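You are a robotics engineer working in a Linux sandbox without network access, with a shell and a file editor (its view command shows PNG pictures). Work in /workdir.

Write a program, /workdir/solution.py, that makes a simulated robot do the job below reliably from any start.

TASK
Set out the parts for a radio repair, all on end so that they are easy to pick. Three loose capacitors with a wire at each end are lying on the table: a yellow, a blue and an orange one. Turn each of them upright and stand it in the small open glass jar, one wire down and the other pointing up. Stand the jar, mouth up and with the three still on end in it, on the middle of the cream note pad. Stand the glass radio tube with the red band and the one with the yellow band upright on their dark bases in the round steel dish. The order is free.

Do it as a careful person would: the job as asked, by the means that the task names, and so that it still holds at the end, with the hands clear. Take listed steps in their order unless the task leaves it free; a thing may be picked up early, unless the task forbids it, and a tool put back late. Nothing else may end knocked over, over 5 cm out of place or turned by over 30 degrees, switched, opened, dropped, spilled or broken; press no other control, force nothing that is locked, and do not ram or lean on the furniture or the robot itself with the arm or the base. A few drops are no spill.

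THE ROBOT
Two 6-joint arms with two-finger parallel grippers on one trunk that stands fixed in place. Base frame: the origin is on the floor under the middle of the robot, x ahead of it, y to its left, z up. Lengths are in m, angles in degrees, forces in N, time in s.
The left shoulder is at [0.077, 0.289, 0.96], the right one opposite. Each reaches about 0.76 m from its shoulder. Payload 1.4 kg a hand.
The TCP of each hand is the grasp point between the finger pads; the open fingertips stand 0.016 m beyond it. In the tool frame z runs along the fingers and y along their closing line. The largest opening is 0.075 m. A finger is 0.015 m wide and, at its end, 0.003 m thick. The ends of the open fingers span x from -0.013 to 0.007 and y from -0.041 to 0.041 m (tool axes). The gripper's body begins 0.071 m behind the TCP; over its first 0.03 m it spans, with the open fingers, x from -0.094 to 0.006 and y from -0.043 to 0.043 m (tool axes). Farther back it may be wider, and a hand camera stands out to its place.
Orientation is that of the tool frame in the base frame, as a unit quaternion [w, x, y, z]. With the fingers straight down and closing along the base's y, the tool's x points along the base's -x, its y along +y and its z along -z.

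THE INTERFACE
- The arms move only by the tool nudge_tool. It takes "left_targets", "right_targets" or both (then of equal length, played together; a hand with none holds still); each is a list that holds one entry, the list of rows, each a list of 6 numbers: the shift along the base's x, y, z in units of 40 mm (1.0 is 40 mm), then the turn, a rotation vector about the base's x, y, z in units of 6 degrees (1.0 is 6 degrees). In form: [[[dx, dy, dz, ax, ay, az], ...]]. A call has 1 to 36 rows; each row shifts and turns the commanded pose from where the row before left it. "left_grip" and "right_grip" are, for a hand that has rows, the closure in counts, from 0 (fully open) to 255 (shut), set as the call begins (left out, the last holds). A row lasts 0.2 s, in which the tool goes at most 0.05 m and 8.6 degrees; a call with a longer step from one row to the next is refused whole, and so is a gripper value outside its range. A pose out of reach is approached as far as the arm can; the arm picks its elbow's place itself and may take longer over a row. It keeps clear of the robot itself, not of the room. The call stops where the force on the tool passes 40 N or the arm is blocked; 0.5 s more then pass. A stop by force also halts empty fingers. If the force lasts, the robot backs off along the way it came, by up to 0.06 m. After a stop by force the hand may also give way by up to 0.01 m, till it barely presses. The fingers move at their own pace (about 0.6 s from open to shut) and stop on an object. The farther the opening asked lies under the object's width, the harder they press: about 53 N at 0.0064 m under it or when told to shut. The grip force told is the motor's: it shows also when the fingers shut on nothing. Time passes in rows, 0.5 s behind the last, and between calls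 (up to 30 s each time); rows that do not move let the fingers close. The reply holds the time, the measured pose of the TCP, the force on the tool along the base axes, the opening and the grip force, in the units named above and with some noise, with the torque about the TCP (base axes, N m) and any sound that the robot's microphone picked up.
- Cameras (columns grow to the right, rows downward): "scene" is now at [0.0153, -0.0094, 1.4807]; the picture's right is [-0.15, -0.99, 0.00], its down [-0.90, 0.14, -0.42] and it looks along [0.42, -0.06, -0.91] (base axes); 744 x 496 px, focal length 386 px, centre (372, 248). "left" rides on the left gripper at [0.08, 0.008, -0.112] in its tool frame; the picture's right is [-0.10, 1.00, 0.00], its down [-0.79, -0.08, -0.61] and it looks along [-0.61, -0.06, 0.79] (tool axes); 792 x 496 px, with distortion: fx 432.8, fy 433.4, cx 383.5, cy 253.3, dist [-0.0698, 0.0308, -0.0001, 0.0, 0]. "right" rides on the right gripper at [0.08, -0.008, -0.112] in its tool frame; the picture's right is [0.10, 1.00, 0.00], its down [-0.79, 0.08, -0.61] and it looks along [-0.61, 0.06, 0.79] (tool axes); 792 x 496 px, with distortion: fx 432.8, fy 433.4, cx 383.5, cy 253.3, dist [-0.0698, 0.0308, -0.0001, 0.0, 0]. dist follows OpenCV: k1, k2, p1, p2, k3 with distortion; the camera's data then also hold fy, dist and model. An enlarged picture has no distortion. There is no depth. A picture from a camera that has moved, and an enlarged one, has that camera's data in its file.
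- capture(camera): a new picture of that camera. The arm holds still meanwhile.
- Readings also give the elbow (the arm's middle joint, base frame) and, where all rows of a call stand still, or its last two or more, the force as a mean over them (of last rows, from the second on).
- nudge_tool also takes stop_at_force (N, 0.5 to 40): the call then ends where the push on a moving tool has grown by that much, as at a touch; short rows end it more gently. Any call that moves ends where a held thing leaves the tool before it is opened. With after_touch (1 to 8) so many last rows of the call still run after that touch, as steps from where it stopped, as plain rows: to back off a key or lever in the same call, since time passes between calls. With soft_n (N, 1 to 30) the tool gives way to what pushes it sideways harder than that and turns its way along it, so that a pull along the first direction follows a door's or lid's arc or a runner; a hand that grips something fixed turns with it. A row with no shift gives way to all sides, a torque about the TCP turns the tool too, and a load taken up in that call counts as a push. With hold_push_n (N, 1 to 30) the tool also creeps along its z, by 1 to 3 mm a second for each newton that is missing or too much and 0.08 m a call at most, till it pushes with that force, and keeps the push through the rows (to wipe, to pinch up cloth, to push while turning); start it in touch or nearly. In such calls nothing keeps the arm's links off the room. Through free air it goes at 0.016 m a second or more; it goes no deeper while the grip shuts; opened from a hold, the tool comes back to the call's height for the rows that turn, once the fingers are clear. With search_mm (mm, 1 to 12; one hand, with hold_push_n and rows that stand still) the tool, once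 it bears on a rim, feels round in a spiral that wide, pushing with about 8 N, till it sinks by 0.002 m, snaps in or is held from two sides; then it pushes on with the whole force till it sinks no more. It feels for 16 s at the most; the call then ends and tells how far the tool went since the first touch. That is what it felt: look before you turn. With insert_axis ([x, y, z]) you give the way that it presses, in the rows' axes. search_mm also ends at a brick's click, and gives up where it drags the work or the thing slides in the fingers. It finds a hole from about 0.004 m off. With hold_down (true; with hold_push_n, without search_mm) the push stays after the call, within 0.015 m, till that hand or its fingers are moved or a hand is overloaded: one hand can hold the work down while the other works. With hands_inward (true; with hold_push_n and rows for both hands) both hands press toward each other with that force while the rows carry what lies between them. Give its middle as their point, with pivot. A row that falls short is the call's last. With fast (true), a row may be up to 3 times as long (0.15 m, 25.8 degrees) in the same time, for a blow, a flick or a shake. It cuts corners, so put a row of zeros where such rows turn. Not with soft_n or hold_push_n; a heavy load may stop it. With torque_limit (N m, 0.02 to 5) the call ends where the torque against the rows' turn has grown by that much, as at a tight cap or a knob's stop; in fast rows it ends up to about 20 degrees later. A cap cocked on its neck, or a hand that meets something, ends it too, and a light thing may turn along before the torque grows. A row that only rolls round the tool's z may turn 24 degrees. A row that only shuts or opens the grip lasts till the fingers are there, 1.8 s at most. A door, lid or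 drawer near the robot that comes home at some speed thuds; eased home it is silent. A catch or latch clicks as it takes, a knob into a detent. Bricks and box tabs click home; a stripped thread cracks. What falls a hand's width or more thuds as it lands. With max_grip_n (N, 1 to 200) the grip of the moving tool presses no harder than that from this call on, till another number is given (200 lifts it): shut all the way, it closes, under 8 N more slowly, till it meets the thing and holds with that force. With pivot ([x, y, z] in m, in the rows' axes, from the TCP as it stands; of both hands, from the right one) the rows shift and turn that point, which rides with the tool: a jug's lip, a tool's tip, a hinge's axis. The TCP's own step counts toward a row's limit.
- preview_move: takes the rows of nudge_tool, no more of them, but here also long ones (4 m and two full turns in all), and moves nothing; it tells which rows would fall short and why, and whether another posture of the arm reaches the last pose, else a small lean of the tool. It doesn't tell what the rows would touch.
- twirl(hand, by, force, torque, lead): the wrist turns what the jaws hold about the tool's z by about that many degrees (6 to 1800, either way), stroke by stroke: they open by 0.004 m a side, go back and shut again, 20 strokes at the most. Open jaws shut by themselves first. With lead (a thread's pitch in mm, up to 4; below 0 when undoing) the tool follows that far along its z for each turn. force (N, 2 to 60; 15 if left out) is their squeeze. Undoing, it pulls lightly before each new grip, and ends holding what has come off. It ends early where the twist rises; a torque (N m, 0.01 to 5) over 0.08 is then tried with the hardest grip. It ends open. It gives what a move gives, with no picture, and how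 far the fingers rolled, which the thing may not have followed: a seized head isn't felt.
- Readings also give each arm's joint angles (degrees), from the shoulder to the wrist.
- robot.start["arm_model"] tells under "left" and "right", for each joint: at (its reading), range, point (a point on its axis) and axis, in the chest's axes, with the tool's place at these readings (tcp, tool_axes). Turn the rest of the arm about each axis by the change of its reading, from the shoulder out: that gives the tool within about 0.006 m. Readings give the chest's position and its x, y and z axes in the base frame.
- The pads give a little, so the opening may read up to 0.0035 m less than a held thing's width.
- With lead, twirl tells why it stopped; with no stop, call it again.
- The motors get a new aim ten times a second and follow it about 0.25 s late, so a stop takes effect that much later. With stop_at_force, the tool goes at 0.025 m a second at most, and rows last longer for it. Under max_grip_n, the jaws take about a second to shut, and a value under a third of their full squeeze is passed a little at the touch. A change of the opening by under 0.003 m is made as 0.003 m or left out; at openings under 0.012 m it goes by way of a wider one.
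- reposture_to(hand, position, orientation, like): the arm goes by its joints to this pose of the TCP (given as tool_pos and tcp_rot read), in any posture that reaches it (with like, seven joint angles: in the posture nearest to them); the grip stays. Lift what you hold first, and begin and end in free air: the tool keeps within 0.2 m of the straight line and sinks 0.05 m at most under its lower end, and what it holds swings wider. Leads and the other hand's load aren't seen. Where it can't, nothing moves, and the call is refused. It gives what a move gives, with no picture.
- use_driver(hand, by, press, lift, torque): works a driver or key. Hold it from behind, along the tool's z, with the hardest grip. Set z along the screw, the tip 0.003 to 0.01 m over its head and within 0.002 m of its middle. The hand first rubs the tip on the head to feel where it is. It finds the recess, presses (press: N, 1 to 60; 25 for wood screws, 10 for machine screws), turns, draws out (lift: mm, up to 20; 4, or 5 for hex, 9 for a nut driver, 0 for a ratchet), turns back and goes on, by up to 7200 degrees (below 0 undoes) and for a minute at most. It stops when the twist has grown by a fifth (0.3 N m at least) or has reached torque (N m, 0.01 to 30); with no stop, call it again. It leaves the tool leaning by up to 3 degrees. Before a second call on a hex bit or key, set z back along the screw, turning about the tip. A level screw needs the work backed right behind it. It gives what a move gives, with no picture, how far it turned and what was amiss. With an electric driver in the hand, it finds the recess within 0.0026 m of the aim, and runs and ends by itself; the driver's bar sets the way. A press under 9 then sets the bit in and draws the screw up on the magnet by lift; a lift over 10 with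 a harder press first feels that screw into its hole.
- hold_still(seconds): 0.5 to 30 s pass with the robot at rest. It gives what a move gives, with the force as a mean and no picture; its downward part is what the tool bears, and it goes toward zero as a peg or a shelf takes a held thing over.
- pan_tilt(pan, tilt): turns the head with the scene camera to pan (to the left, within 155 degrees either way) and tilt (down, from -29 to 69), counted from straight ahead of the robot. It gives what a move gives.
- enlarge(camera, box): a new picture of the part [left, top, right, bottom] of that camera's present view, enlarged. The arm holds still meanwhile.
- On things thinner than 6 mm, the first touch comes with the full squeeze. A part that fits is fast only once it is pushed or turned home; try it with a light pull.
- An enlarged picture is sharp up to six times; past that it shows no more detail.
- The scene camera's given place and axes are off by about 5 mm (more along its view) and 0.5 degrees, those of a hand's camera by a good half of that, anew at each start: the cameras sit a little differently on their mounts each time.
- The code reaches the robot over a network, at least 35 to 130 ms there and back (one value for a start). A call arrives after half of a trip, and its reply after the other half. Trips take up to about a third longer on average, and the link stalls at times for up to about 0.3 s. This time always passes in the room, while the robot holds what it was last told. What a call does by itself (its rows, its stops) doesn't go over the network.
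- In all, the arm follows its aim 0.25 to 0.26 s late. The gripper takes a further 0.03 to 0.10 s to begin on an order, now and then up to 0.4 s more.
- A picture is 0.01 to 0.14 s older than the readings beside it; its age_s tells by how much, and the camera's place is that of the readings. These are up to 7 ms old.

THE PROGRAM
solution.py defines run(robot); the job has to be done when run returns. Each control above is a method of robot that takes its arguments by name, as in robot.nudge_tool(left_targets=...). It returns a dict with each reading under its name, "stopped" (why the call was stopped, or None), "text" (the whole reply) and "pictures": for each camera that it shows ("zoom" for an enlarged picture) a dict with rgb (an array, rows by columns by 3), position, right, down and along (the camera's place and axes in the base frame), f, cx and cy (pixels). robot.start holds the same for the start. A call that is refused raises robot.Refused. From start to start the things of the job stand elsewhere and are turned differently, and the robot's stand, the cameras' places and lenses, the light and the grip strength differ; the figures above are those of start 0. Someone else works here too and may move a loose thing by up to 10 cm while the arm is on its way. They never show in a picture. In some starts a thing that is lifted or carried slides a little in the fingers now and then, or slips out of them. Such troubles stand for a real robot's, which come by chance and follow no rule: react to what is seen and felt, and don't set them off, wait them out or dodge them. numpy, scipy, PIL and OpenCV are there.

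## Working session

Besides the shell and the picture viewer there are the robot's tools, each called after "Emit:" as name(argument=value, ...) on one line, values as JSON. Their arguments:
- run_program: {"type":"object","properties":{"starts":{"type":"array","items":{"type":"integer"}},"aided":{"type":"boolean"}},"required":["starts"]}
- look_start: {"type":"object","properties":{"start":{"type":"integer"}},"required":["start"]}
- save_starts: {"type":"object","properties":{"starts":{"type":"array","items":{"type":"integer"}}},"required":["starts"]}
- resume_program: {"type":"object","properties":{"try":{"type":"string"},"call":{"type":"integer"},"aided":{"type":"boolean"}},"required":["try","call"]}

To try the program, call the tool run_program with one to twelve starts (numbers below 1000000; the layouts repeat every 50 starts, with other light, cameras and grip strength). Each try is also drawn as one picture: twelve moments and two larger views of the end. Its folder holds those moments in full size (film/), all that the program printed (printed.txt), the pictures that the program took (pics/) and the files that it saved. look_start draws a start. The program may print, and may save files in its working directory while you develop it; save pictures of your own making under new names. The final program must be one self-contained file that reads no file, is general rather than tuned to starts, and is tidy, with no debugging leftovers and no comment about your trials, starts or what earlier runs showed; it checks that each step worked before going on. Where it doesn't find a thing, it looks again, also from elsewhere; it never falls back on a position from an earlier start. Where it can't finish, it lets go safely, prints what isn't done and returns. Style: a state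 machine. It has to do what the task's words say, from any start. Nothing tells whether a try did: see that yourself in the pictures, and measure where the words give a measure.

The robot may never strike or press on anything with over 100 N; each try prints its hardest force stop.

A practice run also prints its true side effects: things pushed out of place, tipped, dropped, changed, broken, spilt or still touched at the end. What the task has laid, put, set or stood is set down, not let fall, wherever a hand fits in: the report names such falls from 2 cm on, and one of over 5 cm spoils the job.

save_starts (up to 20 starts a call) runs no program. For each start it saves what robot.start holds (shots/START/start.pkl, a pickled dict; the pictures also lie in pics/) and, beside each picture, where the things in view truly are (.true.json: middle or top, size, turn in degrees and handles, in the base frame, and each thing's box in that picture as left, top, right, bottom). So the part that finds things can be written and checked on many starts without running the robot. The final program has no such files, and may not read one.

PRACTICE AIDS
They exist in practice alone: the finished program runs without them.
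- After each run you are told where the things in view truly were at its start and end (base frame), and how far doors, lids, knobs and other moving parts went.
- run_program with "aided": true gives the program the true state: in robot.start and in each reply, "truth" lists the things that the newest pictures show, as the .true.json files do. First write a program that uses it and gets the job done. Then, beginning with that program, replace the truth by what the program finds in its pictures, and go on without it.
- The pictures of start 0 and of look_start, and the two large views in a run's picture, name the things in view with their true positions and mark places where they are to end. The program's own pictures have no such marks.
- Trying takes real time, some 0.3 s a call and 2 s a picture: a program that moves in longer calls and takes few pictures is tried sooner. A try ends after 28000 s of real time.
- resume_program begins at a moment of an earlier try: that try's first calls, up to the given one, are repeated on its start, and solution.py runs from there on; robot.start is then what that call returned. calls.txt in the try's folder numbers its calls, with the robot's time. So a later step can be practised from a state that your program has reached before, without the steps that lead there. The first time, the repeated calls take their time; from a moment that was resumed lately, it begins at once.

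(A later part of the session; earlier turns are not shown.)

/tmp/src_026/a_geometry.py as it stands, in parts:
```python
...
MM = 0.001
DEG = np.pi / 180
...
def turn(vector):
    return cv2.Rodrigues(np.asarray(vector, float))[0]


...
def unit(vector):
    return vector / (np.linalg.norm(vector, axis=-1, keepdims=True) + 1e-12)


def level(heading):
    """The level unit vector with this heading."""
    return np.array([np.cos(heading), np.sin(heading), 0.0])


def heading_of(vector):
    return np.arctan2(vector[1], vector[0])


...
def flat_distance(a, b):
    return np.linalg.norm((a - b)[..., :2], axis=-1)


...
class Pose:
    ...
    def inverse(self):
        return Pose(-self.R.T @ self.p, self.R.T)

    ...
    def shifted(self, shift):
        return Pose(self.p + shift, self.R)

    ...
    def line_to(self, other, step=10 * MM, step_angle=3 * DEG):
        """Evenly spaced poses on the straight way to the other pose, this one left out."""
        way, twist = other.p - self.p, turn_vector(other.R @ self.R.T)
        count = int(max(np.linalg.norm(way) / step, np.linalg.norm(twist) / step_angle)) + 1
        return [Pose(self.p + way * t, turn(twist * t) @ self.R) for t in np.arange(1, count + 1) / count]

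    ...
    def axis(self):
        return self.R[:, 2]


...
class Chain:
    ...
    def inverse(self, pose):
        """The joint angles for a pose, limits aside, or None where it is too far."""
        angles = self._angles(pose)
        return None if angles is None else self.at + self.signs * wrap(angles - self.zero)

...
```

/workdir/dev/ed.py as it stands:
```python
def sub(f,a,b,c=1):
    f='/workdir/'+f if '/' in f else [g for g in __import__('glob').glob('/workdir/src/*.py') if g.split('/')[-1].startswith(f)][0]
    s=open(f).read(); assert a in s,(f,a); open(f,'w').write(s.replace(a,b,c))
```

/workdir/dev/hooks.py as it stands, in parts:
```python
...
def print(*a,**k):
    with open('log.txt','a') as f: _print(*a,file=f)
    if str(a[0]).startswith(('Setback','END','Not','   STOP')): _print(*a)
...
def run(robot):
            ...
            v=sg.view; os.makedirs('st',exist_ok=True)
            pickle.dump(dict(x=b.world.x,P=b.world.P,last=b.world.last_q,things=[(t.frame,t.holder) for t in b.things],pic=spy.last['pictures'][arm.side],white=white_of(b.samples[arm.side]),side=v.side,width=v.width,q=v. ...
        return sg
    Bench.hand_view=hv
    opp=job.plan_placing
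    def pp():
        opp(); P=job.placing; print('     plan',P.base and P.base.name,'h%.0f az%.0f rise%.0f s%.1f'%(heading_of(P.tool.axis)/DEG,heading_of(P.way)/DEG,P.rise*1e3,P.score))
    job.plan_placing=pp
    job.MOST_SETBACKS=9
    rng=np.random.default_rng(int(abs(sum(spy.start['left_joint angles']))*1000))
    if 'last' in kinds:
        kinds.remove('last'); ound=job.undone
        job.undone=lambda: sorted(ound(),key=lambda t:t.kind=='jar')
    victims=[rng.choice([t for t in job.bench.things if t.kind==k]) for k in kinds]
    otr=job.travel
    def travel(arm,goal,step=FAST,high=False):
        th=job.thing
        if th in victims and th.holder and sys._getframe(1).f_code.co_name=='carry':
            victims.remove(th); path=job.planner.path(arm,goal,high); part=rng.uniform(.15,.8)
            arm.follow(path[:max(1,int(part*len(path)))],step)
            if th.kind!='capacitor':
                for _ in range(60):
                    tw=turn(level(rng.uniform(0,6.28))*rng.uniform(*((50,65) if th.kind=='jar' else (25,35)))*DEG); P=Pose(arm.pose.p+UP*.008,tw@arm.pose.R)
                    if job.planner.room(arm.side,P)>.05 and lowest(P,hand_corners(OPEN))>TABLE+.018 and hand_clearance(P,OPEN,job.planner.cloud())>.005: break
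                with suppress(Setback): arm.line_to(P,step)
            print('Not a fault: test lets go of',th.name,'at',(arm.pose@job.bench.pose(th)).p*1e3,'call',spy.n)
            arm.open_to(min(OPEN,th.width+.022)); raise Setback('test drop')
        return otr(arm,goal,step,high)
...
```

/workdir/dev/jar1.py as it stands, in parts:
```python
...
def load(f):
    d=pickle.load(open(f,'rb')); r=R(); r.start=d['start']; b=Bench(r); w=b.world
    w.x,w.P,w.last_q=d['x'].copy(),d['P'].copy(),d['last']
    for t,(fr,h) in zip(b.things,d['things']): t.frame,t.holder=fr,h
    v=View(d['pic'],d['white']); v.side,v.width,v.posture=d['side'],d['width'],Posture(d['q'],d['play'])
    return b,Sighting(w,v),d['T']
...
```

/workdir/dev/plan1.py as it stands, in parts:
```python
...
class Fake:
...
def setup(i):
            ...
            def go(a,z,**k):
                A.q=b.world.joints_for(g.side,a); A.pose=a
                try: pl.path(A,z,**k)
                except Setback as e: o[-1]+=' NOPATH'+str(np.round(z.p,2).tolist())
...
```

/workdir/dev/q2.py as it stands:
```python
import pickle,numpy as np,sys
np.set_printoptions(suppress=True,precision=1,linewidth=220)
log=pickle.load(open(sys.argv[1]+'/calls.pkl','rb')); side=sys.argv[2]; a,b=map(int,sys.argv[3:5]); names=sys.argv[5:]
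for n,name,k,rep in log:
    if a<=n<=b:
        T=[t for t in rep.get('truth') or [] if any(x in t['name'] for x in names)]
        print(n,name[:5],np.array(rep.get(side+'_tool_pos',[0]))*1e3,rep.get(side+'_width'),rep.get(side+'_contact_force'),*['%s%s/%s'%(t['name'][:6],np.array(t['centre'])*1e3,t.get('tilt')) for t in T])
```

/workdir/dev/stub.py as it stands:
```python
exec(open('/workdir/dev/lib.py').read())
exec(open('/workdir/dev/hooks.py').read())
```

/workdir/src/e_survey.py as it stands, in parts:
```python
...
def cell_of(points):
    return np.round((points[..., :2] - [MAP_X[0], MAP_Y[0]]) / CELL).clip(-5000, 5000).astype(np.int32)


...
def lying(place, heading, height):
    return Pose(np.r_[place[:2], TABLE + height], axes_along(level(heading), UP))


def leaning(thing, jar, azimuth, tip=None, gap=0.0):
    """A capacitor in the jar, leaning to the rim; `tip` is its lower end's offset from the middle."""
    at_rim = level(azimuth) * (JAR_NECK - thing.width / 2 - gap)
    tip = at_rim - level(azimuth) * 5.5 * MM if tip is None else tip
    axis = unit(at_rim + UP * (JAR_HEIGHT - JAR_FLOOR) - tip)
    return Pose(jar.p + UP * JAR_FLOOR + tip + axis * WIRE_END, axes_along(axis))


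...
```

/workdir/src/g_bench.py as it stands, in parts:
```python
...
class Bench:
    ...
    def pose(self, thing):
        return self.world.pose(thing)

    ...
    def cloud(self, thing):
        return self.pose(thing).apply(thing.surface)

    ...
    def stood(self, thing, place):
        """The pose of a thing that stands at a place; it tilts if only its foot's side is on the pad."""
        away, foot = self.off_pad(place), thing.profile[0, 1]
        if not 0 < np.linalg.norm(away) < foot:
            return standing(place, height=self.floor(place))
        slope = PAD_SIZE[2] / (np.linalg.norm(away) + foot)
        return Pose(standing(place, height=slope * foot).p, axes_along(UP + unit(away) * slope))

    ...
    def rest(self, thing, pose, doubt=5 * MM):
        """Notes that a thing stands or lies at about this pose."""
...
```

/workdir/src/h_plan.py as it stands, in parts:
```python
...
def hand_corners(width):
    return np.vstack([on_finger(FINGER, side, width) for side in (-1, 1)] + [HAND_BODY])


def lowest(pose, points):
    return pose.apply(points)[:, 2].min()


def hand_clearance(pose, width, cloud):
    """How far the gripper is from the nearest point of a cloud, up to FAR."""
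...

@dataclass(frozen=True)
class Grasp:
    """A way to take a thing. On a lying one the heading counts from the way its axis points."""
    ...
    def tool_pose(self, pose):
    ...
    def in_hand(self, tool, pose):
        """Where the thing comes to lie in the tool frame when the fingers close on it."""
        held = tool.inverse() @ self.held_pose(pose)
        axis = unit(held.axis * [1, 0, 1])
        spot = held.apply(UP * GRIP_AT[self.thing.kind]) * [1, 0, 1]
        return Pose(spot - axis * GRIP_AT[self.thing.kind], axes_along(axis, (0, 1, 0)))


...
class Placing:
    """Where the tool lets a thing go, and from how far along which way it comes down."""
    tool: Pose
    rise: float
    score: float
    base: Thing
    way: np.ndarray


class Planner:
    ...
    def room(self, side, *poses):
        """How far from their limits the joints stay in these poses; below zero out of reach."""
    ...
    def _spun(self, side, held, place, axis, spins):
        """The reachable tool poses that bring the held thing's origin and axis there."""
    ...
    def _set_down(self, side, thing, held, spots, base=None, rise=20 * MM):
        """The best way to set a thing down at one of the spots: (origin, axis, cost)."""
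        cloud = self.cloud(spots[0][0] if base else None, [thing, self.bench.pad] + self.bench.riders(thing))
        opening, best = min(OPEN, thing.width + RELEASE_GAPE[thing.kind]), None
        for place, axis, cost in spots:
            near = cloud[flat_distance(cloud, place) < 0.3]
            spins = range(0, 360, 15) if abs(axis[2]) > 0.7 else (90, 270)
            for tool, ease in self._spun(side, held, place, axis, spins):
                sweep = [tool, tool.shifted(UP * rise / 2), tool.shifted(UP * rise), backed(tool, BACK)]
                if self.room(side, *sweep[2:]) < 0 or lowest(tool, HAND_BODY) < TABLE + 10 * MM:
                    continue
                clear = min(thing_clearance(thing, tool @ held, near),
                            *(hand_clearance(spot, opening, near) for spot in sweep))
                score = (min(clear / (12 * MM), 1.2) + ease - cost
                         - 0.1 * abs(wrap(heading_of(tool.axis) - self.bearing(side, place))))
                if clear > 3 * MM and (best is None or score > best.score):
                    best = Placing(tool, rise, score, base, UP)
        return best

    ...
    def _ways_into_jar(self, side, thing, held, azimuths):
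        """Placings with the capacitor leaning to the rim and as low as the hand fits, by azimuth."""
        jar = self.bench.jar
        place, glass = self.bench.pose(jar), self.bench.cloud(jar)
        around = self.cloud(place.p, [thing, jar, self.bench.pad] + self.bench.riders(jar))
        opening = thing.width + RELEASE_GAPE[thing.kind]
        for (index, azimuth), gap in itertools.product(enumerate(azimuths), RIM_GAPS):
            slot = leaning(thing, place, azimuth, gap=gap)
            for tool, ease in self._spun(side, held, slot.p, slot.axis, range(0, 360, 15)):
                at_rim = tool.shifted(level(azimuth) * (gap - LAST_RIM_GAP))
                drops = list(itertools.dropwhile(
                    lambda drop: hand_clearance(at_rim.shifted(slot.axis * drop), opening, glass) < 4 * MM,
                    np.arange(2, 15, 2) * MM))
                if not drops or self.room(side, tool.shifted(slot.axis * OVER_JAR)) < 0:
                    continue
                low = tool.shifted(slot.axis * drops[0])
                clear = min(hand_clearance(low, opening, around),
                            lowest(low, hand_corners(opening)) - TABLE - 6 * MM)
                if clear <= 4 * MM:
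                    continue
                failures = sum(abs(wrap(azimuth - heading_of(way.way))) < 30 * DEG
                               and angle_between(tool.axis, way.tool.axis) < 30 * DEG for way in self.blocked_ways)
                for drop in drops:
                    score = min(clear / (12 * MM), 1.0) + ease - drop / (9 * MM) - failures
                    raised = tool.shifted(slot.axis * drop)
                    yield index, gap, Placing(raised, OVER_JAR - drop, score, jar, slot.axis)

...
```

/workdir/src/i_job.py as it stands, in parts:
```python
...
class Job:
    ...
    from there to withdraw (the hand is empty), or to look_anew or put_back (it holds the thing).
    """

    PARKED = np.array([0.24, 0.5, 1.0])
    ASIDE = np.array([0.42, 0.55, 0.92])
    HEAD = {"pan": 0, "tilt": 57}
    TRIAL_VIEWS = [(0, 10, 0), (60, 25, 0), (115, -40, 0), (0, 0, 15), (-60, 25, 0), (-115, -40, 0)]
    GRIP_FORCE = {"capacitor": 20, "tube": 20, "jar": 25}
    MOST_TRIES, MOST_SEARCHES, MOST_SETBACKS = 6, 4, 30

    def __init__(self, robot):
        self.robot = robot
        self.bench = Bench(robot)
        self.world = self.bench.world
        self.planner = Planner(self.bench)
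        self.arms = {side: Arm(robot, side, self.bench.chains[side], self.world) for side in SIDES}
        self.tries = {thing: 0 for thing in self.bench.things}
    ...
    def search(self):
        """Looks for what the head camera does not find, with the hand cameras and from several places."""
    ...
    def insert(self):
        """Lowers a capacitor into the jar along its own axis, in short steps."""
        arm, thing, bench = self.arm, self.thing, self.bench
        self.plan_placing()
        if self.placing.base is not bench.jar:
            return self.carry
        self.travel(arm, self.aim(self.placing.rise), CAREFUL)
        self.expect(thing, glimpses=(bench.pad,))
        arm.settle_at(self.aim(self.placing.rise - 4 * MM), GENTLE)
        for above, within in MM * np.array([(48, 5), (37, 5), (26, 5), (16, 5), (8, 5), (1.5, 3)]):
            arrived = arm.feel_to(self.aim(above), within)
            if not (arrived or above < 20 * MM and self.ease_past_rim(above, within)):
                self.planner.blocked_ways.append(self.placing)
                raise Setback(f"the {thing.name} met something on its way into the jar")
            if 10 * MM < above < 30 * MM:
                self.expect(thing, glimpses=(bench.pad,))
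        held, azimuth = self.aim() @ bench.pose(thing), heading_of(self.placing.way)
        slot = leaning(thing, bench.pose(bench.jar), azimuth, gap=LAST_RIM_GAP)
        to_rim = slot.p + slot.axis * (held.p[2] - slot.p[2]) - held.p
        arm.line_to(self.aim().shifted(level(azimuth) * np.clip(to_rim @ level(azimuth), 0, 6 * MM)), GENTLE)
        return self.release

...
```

View /workdir/v.png

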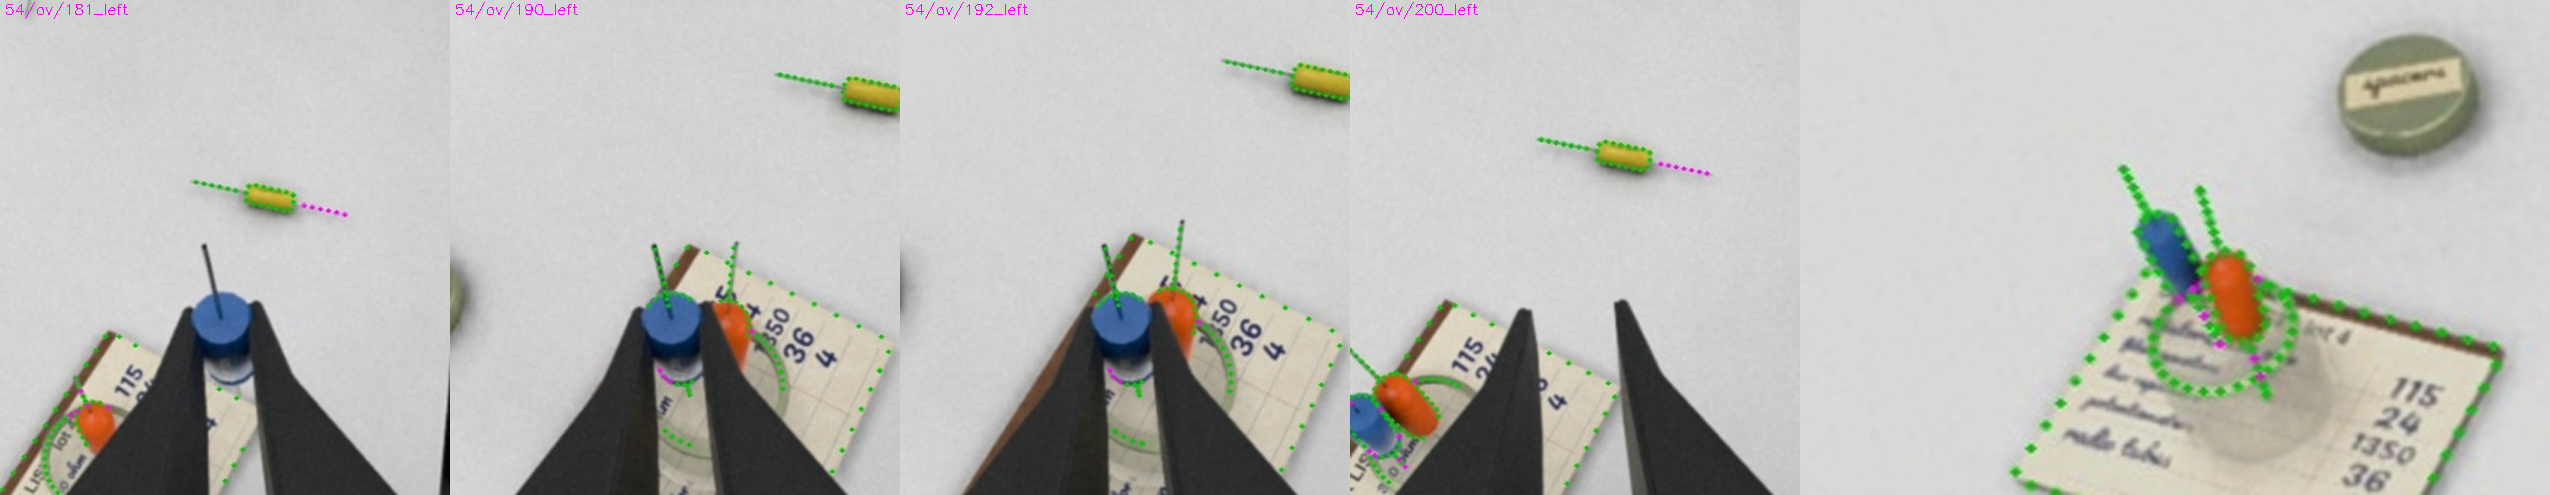

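```bash
cd /workdir; cat > dev/last2.py <<'E'
import re,sys,pickle,numpy as np
TN={'cB':'electrolytic capacitor','cO':'dipped film capacitor','cY':'polyester capacitor'}
rows=[]
for run in sys.argv[1:]:
    try: L=open(run+'/log.txt').read().split('\n'); log={n:r for n,_,_,r in pickle.load(open(run+'/calls.pkl','rb'))}
    except FileNotFoundError: continue
    feels=[]
    for l in L:
        m=re.search(r'approach (\w+) (\w+) \w+ h\S+ t(\d+)',l)
        if m: who,side,tilt=m.groups(); feels=[]
        m=re.search(r'plan jar .*rise(\d+)',l)
        if m: drop=72-int(m.group(1)); feels=[]
        m=re.search(r'feel (\d+) \[(.*)\]',l)
        if m:
            feels.append((int(m.group(1)),float(m.group(2).split()[2])))
            if len(feels)==6:
                n=feels[-1][0]; T={t['name']:np.array(t['centre'])*1e3 for t in log[n].get('truth') or [] if 'centre' in t}
                if TN[who] in T and 'small glass jar' in T:
                    d=T[TN[who]]-T['small glass jar']; z=[log[k][side+'_tool_pos'][2]*1e3 for k in range(feels[-2][0],n+1) if side+'_tool_pos' in log[k]]
                    rows.append((who,drop,feels[-1][1],n-feels[-2][0],feels[-2][1],np.hypot(*d[:2]),d[2]+26,run[5:],np.diff(z).round(1)))
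import collections
for who in TN: print(who,sorted(collections.Counter(r[1] for r in rows if r[0]==who).items()))
print(len(rows),'z pct',np.percentile([r[2] for r in rows],[5,25,50,75,90,95]))
for r in sorted(rows,key=lambda r:-r[2])[:22]: print('%s drop%d short%.1f n%d prev%.1f off%.1f z%.0f %s %s'%r)
B=[r for r in rows if r[0]=='cB']; print('blue off pct',np.percentile([r[5] for r in B],[5,25,50,75,95]).round(1))
E
python3 dev/last2.py runs/01[89]* runs/02[01678]*
```

```text
cB [(8, 5), (10, 1), (12, 25), (14, 6)]
cO [(4, 1), (6, 6), (8, 23), (10, 5), (12, 2)]
cY [(8, 11), (10, 14), (12, 7), (14, 8)]
114 z pct [-4.07  -2.4   -1.3   -0.3    2.87   4.005]
cY drop8 short10.1 n5 prev10.0 off8.1 z73 020_start56 [ 3.5 -0.7 -0.5 -1.9 -0.6]
cY drop14 short6.5 n3 prev2.6 off9.1 z74 020_start56 [-4.  -0.2]
cB drop12 short5.6 n2 prev-0.4 off13.9 z67 026_start76 [-0.4 -0.4]
cY drop10 short5.2 n2 prev0.4 off13.3 z66 026_start77 [-1.5 -0.2]
cB drop8 short4.7 n2 prev-1.4 off16.0 z68 021_start63 [-0.5 -0.2]
cY drop10 short4.2 n2 prev-1.8 off16.5 z66 027_start79 [-0.2 -0.2]
cY drop8 short3.9 n3 prev1.2 off15.6 z72 021_start56 [-4.9 -0.3]
cY drop10 short3.8 n1 prev-0.7 off13.9 z66 019_start29 [-2.1]
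cB drop12 short3.3 n1 prev-3.1 off12.5 z67 019_start29 [-0.2]
cB drop12 short3.3 n2 prev3.8 off8.1 z65 021_start72 [-2.8 -4. ]
cB drop12 short3.1 n2 prev-1.2 off12.7 z67 027_start54 [-2.1 -0.1]
cY drop10 short2.9 n2 prev-0.4 off12.4 z66 027_start60 [-3.  -0.3]
cB drop12 short2.8 n2 prev-1.5 off13.5 z68 028_start54 [-2.  -0.3]
cB drop10 short2.7 n1 prev-3.2 off14.9 z68 027_start79 [-0.6]
cB drop12 short2.5 n2 prev-1.4 off13.5 z68 027_start58 [-2.3 -0.4]
cY drop10 short1.0 n1 prev-0.6 off15.3 z56 020_start56 [-5.]
cY drop14 short0.7 n1 prev-0.7 off11.4 z66 020_start63 [-5.]
cY drop10 short0.7 n1 prev-2.8 off9.1 z61 021_start75 [-3.2]
cY drop14 short0.2 n1 prev-1.3 off9.2 z64 019_start2 [-4.9]
cO drop6 short0.2 n1 prev-3.2 off11.0 z54 020_start56 [-3.2]
cY drop14 short0.1 n1 prev-3.3 off12.1 z65 019_start26 [-3.1]
cY drop14 short0.1 n2 prev9.2 off9.8 z65 021_start63 [-16.8]
blue off pct [ 7.   8.5 10.2 11.4 14.1]
```

```bash
cd /workdir; export OMP_NUM_THREADS=1 OPENBLAS_NUM_THREADS=1; cat dev/plan1.py | head -30; cat > dev/drop1.py <<'E'
exec(open('/workdir/dev/plan1.py').read().split("if __name__")[0].split("\nfor ")[0])
import collections
for i in (4,9,15):
    b,pl=setup(i)[:2]; b.rest(b.jar,b.stood(b.jar,b.pose(b.pad).p))
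    for th in (b.capacitors[0],b.capacitors[2]):
        for tilt in (35,40,46):
            o=[]
            for dz in (-2,0,2):
                g=Grasp('left',th,0.,tilt*DEG,lying=True); P=b.pose(th); h=g.in_hand(g.tool_pose(P),P); h=h.shifted(h.axis*dz*MM)
                m={}
                for idx,gap,p in pl._ways_into_jar('left',th,h,np.arange(0,360,20)*DEG): m[idx]=min(m.get(idx,99),round(72-p.rise*1e3))
                o.append(sorted(collections.Counter(m.values()).items()))
            print(i,th.colour,tilt,*o)
E
python3 dev/drop1.py
```

```text
exec(open('/workdir/dev/lib.py').read())
import json
class Fake:
    def __init__(s,i):
        s.start=pickle.load(open(f'shots/{i}/start.pkl','rb')); s.T={}
        for c in('scene','left','right'):
            s.T.update({t['name']:t for t in json.load(open(f'shots/{i}/pics/000_{c}.true.json'))['things']})
def setup(i):
    r=Fake(i); b=Bench(r)
    dflt={'note pad':(.45,.3),'dish':(.45,-.33)}
    for t in b.things:
        if TN[t.name] in r.T: b.rest(t,true_pose(t,r.T))
        elif t.name in dflt: b.rest(t,standing(np.array(dflt[t.name])))
    pts=[]
    for n,t in r.T.items():
        if n not in TN.values() and 'centre' in t and 'size' in t:
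            sz=np.array(t['size']); sz[0]=.03 if sz[0]==.093 else sz[0]
            pts.append(Pose(np.array(t['centre']),turn(UP*t['yaw']*DEG)).apply(box(np.linspace(-.5,.5,9),np.linspace(-.5,.5,5),(.5,))*sz))
    b.clutter=np.vstack(pts); free=np.ones((len(MAP_X),len(MAP_Y)),np.uint8); c=cell_of(b.clutter); c=c[(c[:,0]<len(MAP_X))]; free[c[:,0],c[:,1]]=0
    edge=r.T['jar lid']['centre'][0]-.33 if 'jar lid' in r.T else .32
    free[MAP_X<edge+.018]=0; free[MAP_X>.7]=0; b.room=cv2.distanceTransform(free,cv2.DIST_L2,3)*CELL
    return r,b
if __name__=='__main__':
  for i in range(int(sys.argv[1]),int(sys.argv[2])):
    r,b=setup(i); pl=Planner(b); o=[]; t0=time.time()
    for th in b.tubes+[b.jar]+[b.capacitors[k] for k in(1,0,2)]:
        if th.frame is None or pl.goal_of(th).frame is None: o.append('?'); continue
        for k in range(3):
            g,direct=pl.choose_grasp(th)
            if g is None: o.append('FAIL '+th.name+str(np.round(b.pose(th).p[:2],2).tolist())); breakTraceback (most recent call last):
  File "/workdir/dev/drop1.py", line 4, in <module>
    b,pl=setup(i)[:2]; b.rest(b.jar,b.stood(b.jar,b.pose(b.pad).p))
                       ^^^^^^
AttributeError: 'Fake' object has no attribute 'rest'
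```

```bash
cd /workdir; export OMP_NUM_THREADS=1 OPENBLAS_NUM_THREADS=1; sed -i 's/b,pl=setup(i)\[:2\];/b=setup(i)[1]; pl=Planner(b);/' dev/drop1.py; python3 dev/drop1.py | head -12
```

```text
4 blue 35 [(8, 18)] [(10, 18)] [(12, 18)]
4 blue 40 [(6, 18)] [(8, 18)] [(10, 18)]
4 blue 46 [(2, 6), (4, 8), (6, 4)] [(4, 6), (6, 8), (8, 4)] [(6, 6), (8, 8), (10, 4)]
4 yellow 35 [(8, 18)] [(10, 18)] [(12, 18)]
4 yellow 40 [(6, 18)] [(8, 18)] [(10, 18)]
4 yellow 46 [(2, 6), (4, 9), (6, 3)] [(4, 6), (6, 9), (8, 3)] [(6, 6), (8, 9), (10, 3)]
9 blue 35 [(8, 18)] [(10, 18)] [(12, 18)]
9 blue 40 [(6, 18)] [(8, 18)] [(10, 18)]
9 blue 46 [(2, 6), (4, 8), (6, 4)] [(4, 6), (6, 8), (8, 4)] [(6, 6), (8, 8), (10, 4)]
9 yellow 35 [(8, 18)] [(10, 18)] [(12, 18)]
9 yellow 40 [(6, 18)] [(8, 18)] [(10, 18)]
9 yellow 46 [(2, 6), (4, 10), (6, 2)] [(4, 6), (6, 10), (8, 2)] [(6, 6), (8, 10), (10, 2)]
```

```bash
cd /workdir; python3 dev/q2.py runs/028_start65 left 215 219 "small glass" | cut -c1-150;  python3 dev/q2.py runs/028_start65 left 96 100 "small glass" | cut -c1-150; python3 - <<'E'
import cv2,numpy as np
h=cv2.imread('/workdir/runs/028_start69/ov/107_head.jpg'); a=cv2.imread('/workdir/runs/028_start69/ov/110_left.jpg'); b=cv2.imread('/workdir/runs/028_start65/ov/216_left.jpg')
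cv2.imwrite('/workdir/v.png',cv2.resize(np.hstack([h[:,600:1300],a,b]),None,fx=.8,fy=.8))
E
```

```text
215 nudge [385.7 511.9 782.4] 0.075 [-1.5, -2.3, 1.5] small [390. 517. 784.]/99
216 captu [0.] None None small [390. 517. 784.]/99
217 nudge [387.8 513.3 783.5] 0.047 [-1.3, -1.1, 1.7] small [390. 517. 783.]/98
218 nudge [396.6 518.1 817.6] 0.0094 [-1.6, -1.7, 0.1] small [391. 516. 784.]/91
219 nudge [398.  518.6 818.8] 0.0 [0.8, 0.4, 0.1] small [389. 516. 783.]/96
96 nudge [470.6  43.9 781.6] 0.075 [1.4, -0.9, -1.4] small [466.  47. 786.]/0
97 nudge [468.5  45.  780.8] 0.075 [2.7, -2.2, -1.4] small [466.  47. 786.]/0
98 nudge [466.4  46.7 781.2] 0.0482 [2.3, -1.2, 0.3] small [465.  46. 786.]/0
99 nudge [468.5  45.8 805.5] 0.0404 [-0.3, 0.5, -0.3] small [462.  48. 786.]/1
100 nudge [468.5  45.8 805.6] 0.0404 [-0.6, -0.4, -0.3] small [462.  48. 786.]/1
```

View /workdir/v.png

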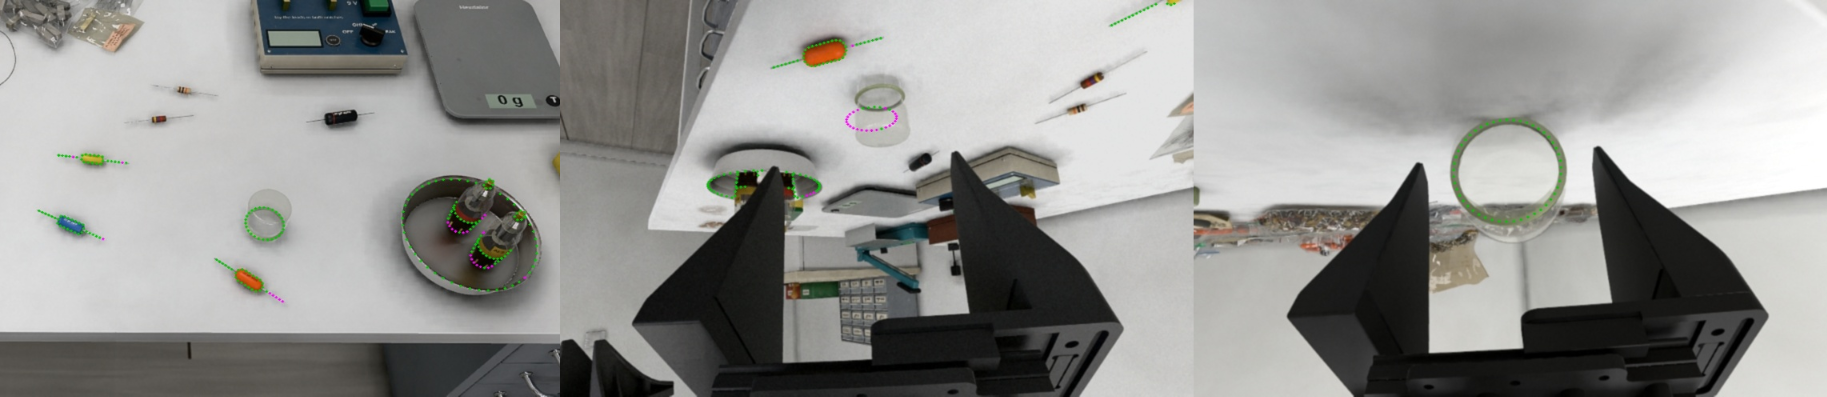

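```bash
cd /workdir; export OMP_NUM_THREADS=1 OPENBLAS_NUM_THREADS=1; python3 - <<'E'
exec(open('/workdir/dev/ed.py').read())
sub('h','''opening, glass) < 4 * MM,
                    np.arange(2, 15, 2) * MM))''','''opening, glass) < 3 * MM,
                    np.arange(2, 13, 2) * MM))''')
sub('i','''        for above, within in MM * np.array([(48, 5), (37, 5), (26, 5), (16, 5), (8, 5), (1.5, 3)]):''','''        outward = level(heading_of(self.placing.way))
        held = self.aim() @ bench.pose(thing)
        slot = leaning(thing, bench.pose(bench.jar), heading_of(outward), gap=LAST_RIM_GAP)
        to_rim = (slot.p + slot.axis * (held.p[2] - slot.p[2]) - held.p) @ outward
        for above, within in MM * np.array([(48, 5), (37, 5), (26, 5), (16, 5), (8, 5), (0.5, 1.8)]):''')
sub('i','''        held, azimuth = self.aim() @ bench.pose(thing), heading_of(self.placing.way)
        slot = leaning(thing, bench.pose(bench.jar), azimuth, gap=LAST_RIM_GAP)
        to_rim = slot.p + slot.axis * (held.p[2] - slot.p[2]) - held.p
        arm.line_to(self.aim().shifted(level(azimuth) * np.clip(to_rim @ level(azimuth), 0, 6 * MM)), GENTLE)
''','''        arm.line_to(self.aim().shifted(outward * to_rim), GENTLE)
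''')
sub('i','MOST_TRIES, MOST_SEARCHES, MOST_SETBACKS = 6, 4, 30','MOST_TRIES, MOST_SEARCHES, MOST_SETBACKS = 8, 4, 30')
sub('h','''@dataclass(frozen=True)
class Grasp:''','''def rocked(thing, held):
    """How a held thing will stand in the tool frame once it is let go.

    A jar that was taken lying leaves the hand no room over the bench, so it is set on its foot's far edge.
    """
    rock = np.clip(np.arctan2(held.axis[0], -held.axis[2]) - 34 * DEG, 0, 25 * DEG) * (thing.kind == "jar")
    edge = Pose(held.p + unit(UP - held.axis * held.axis[2]) * thing.profile[0, 1], np.eye(3))
    return edge @ Pose(np.zeros(3), turn(np.array([0, rock, 0]))) @ edge.inverse() @ held


@dataclass(frozen=True)
class Grasp:''')
sub('h','''            spins = range(0, 360, 15) if abs(axis[2]) > 0.7 else (90, 270)
            for tool, ease in self._spun(side, held, place, axis, spins):''','''            final, spins = (rocked(thing, held), range(0, 360, 15)) if abs(axis[2]) > 0.7 else (held, (90, 270))
            for tool, ease in self._spun(side, final, place, axis, spins):''')
E
cat dev/ly1.py
```

```text
# how often a tube lying anywhere on the bench gets a grasp
exec(open('/workdir/dev/plan1.py').read().split("if __name__")[0])
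rng=np.random.default_rng(0); res=[]
for i in range(int(sys.argv[1]),int(sys.argv[2])):
    r,b=setup(i); pl=Planner(b); o=[]
    if b.dish.frame is None or b.tubes[0].frame is None: continue
    th=b.tubes[0]; p0=b.pose(th).p; d=b.pose(b.dish).p
    n=0
    while n<6:
        at=p0+(d-p0)*rng.uniform(0,1)+np.r_[rng.normal(0,.05,2),0]; h=rng.uniform(0,6.28)
        fl=b.floor(at+level(h)*.04)
        pose=lying(at,h,fl+th.width/2)
        cl=pl.cloud(None,[th,b.pad]); cl=cl[cl[:,2]>TABLE+fl+.003]
        if thing_clearance(th,pose,cl)<0 or b.room[tuple(cell_of(at+level(h)*.04).clip(0,600)*[1,0]+cell_of(at+level(h)*.04)*[0,1])]==0: continue
        n+=1; b.rest(th,pose); t0=time.time(); seq=''
        for k in range(5):
            g,direct=pl.choose_grasp(th)
            if g is None: seq+='FAIL'; break
            seq+=g.side[0]+'t'*g.tight
            if direct: break
            ps=b.pose(th); held=g.in_hand(g.tool_pose(ps),ps); P=pl.on_free_spot(g.side,th,held); b.rest(th,b.settled(th,P.tool@held)); seq+='^' if b.is_upright(th) else '_'
        o.append(seq); res.append(g is not None and direct)
    print(i,*o,flush=True)
print(np.mean(res))
```

```bash
cd /workdir; export OMP_NUM_THREADS=1 OPENBLAS_NUM_THREADS=1; python3 - <<'E'
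exec(open('/workdir/dev/ed.py').read())
sub('i','''        outward = level(heading_of(self.placing.way))
        held = self.aim() @ bench.pose(thing)
        slot = leaning(thing, bench.pose(bench.jar), heading_of(outward), gap=LAST_RIM_GAP)
        to_rim = (slot.p + slot.axis * (held.p[2] - slot.p[2]) - held.p) @ outward
''','')
sub('i','self.aim().shifted(outward * to_rim)','self.aim().shifted(self.placing.to_rim)')
sub('h','''    """Where the tool lets a thing go, and from how far along which way it comes down."""''','''    """Where the tool brings a thing, from how far along which way, and its last step in the jar."""''')
sub('h','''    way: np.ndarray
''','''    way: np.ndarray
    to_rim: np.ndarray = None
''')
sub('h','''            slot = leaning(thing, place, azimuth, gap=gap)
''','''            slot, to_rim = leaning(thing, place, azimuth, gap=gap), level(azimuth) * (gap - LAST_RIM_GAP)
''')
sub('h','at_rim = tool.shifted(level(azimuth) * (gap - LAST_RIM_GAP))','at_rim = tool.shifted(to_rim)')
sub('h','score, jar, slot.axis)','score, jar, slot.axis, to_rim)')
s=open('dev/ly1.py').read().replace('b.is_upright','b.stands'); open('dev/ly1.py','w').write(s)
s=s.replace('b.dish','b.pad').replace('b.tubes[0]','b.jar').replace("pose=lying(at,h,fl+th.width/2)","pose=lying(at,h,fl+th.width/2); pose=pose@Pose(MM*np.array([4.5,0,0]),turn(np.array([0,-9*DEG,0]))) if n%2 else pose").replace("seq+=g.side[0]+'t'*g.tight","seq+=g.side[0]+'t'*g.tight+'%.0f'%(g.tilt/DEG)")
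open('dev/ly2.py','w').write(s)
E
grep -n "def unit" -A3 src/a_geometry.py; time (python3 dev/ly2.py 0 6 > /tmp/a.txt & python3 dev/ly2.py 6 12 > /tmp/b.txt; wait); cat /tmp/a.txt /tmp/b.txt
```

```text
43:def unit(vector):
44-    return vector / (np.linalg.norm(vector, axis=-1, keepdims=True) + 1e-12)
45-
46-
0 l30_l35 l35 r30_l40 l35 l40 r30^l30
1 l40 l40 l40 l40 l30^l30 l15_l40
2 l30_l35 l30_l35 l30_l35 l40 l40 l30_l35
3 l30_l35 l35 l40 r45^l30 l30_l35 l30_l35
4 l40 l35 l40 l40 l30_l35 l30_l35
5 r30_l40 l30_l35 l30_l35 l35 l35 l40
1.0
6 l45_l35 l40 l30_l35 l30^l30 l40 l35
7 r45_l40 l40 l40 l40 l40 l40
8 l40 l30^l30 r30_l40 r30^l30 l30_l35 l40
9 l35 l30_l35 l30_l35 l35 l40 l30_l35
10 l30_l35 l40 l35 l40 l40 FAIL
11 r30^l30 r30_l40 r45_l40 l40 r45^l30 l40
0.9722222222222222
real	0m45.661s
user	1m23.727s
sys	0m0.193s
```

```bash
cd /workdir; python3 - <<'E'
exec(open('/workdir/dev/ed.py').read())
sub('dev/hooks.py',"""            if th.kind!='capacitor':
                for _ in range(60):""","""            if th.kind=='jar':
                held=job.bench.pose(th); cl=job.planner.cloud()
                for _ in range(3000):
                    at=np.r_[rng.uniform(.38,.6),rng.uniform(-.1,.45),TABLE]
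                    if flat_distance(cl,at).min()<.07 or job.bench.room[tuple(cell_of(at))]<.07: continue
                    R=turn(level(rng.uniform(0,6.28))*rng.uniform(54,62)*DEG)@turn(UP*rng.uniform(0,6.28)); J=Pose(at,R); J=J.shifted(UP*(TABLE+.003-lowest(J,th.surface))); P=J@held.inverse()
                    if job.planner.room(arm.side,P,P.shifted(UP*.03))>.05 and lowest(P,hand_corners(OPEN))>TABLE+.01 and hand_clearance(P,OPEN,cl)>.01: break
                otr(arm,P.shifted(UP*.03),step); arm.line_to(P,CAREFUL)
            elif th.kind!='capacitor':
                for _ in range(60):""")
sub('dev/hooks.py',"job.MOST_SETBACKS=9","job.MOST_SETBACKS=12")
E
cat dev/mode.txt
```

```text
jar
```

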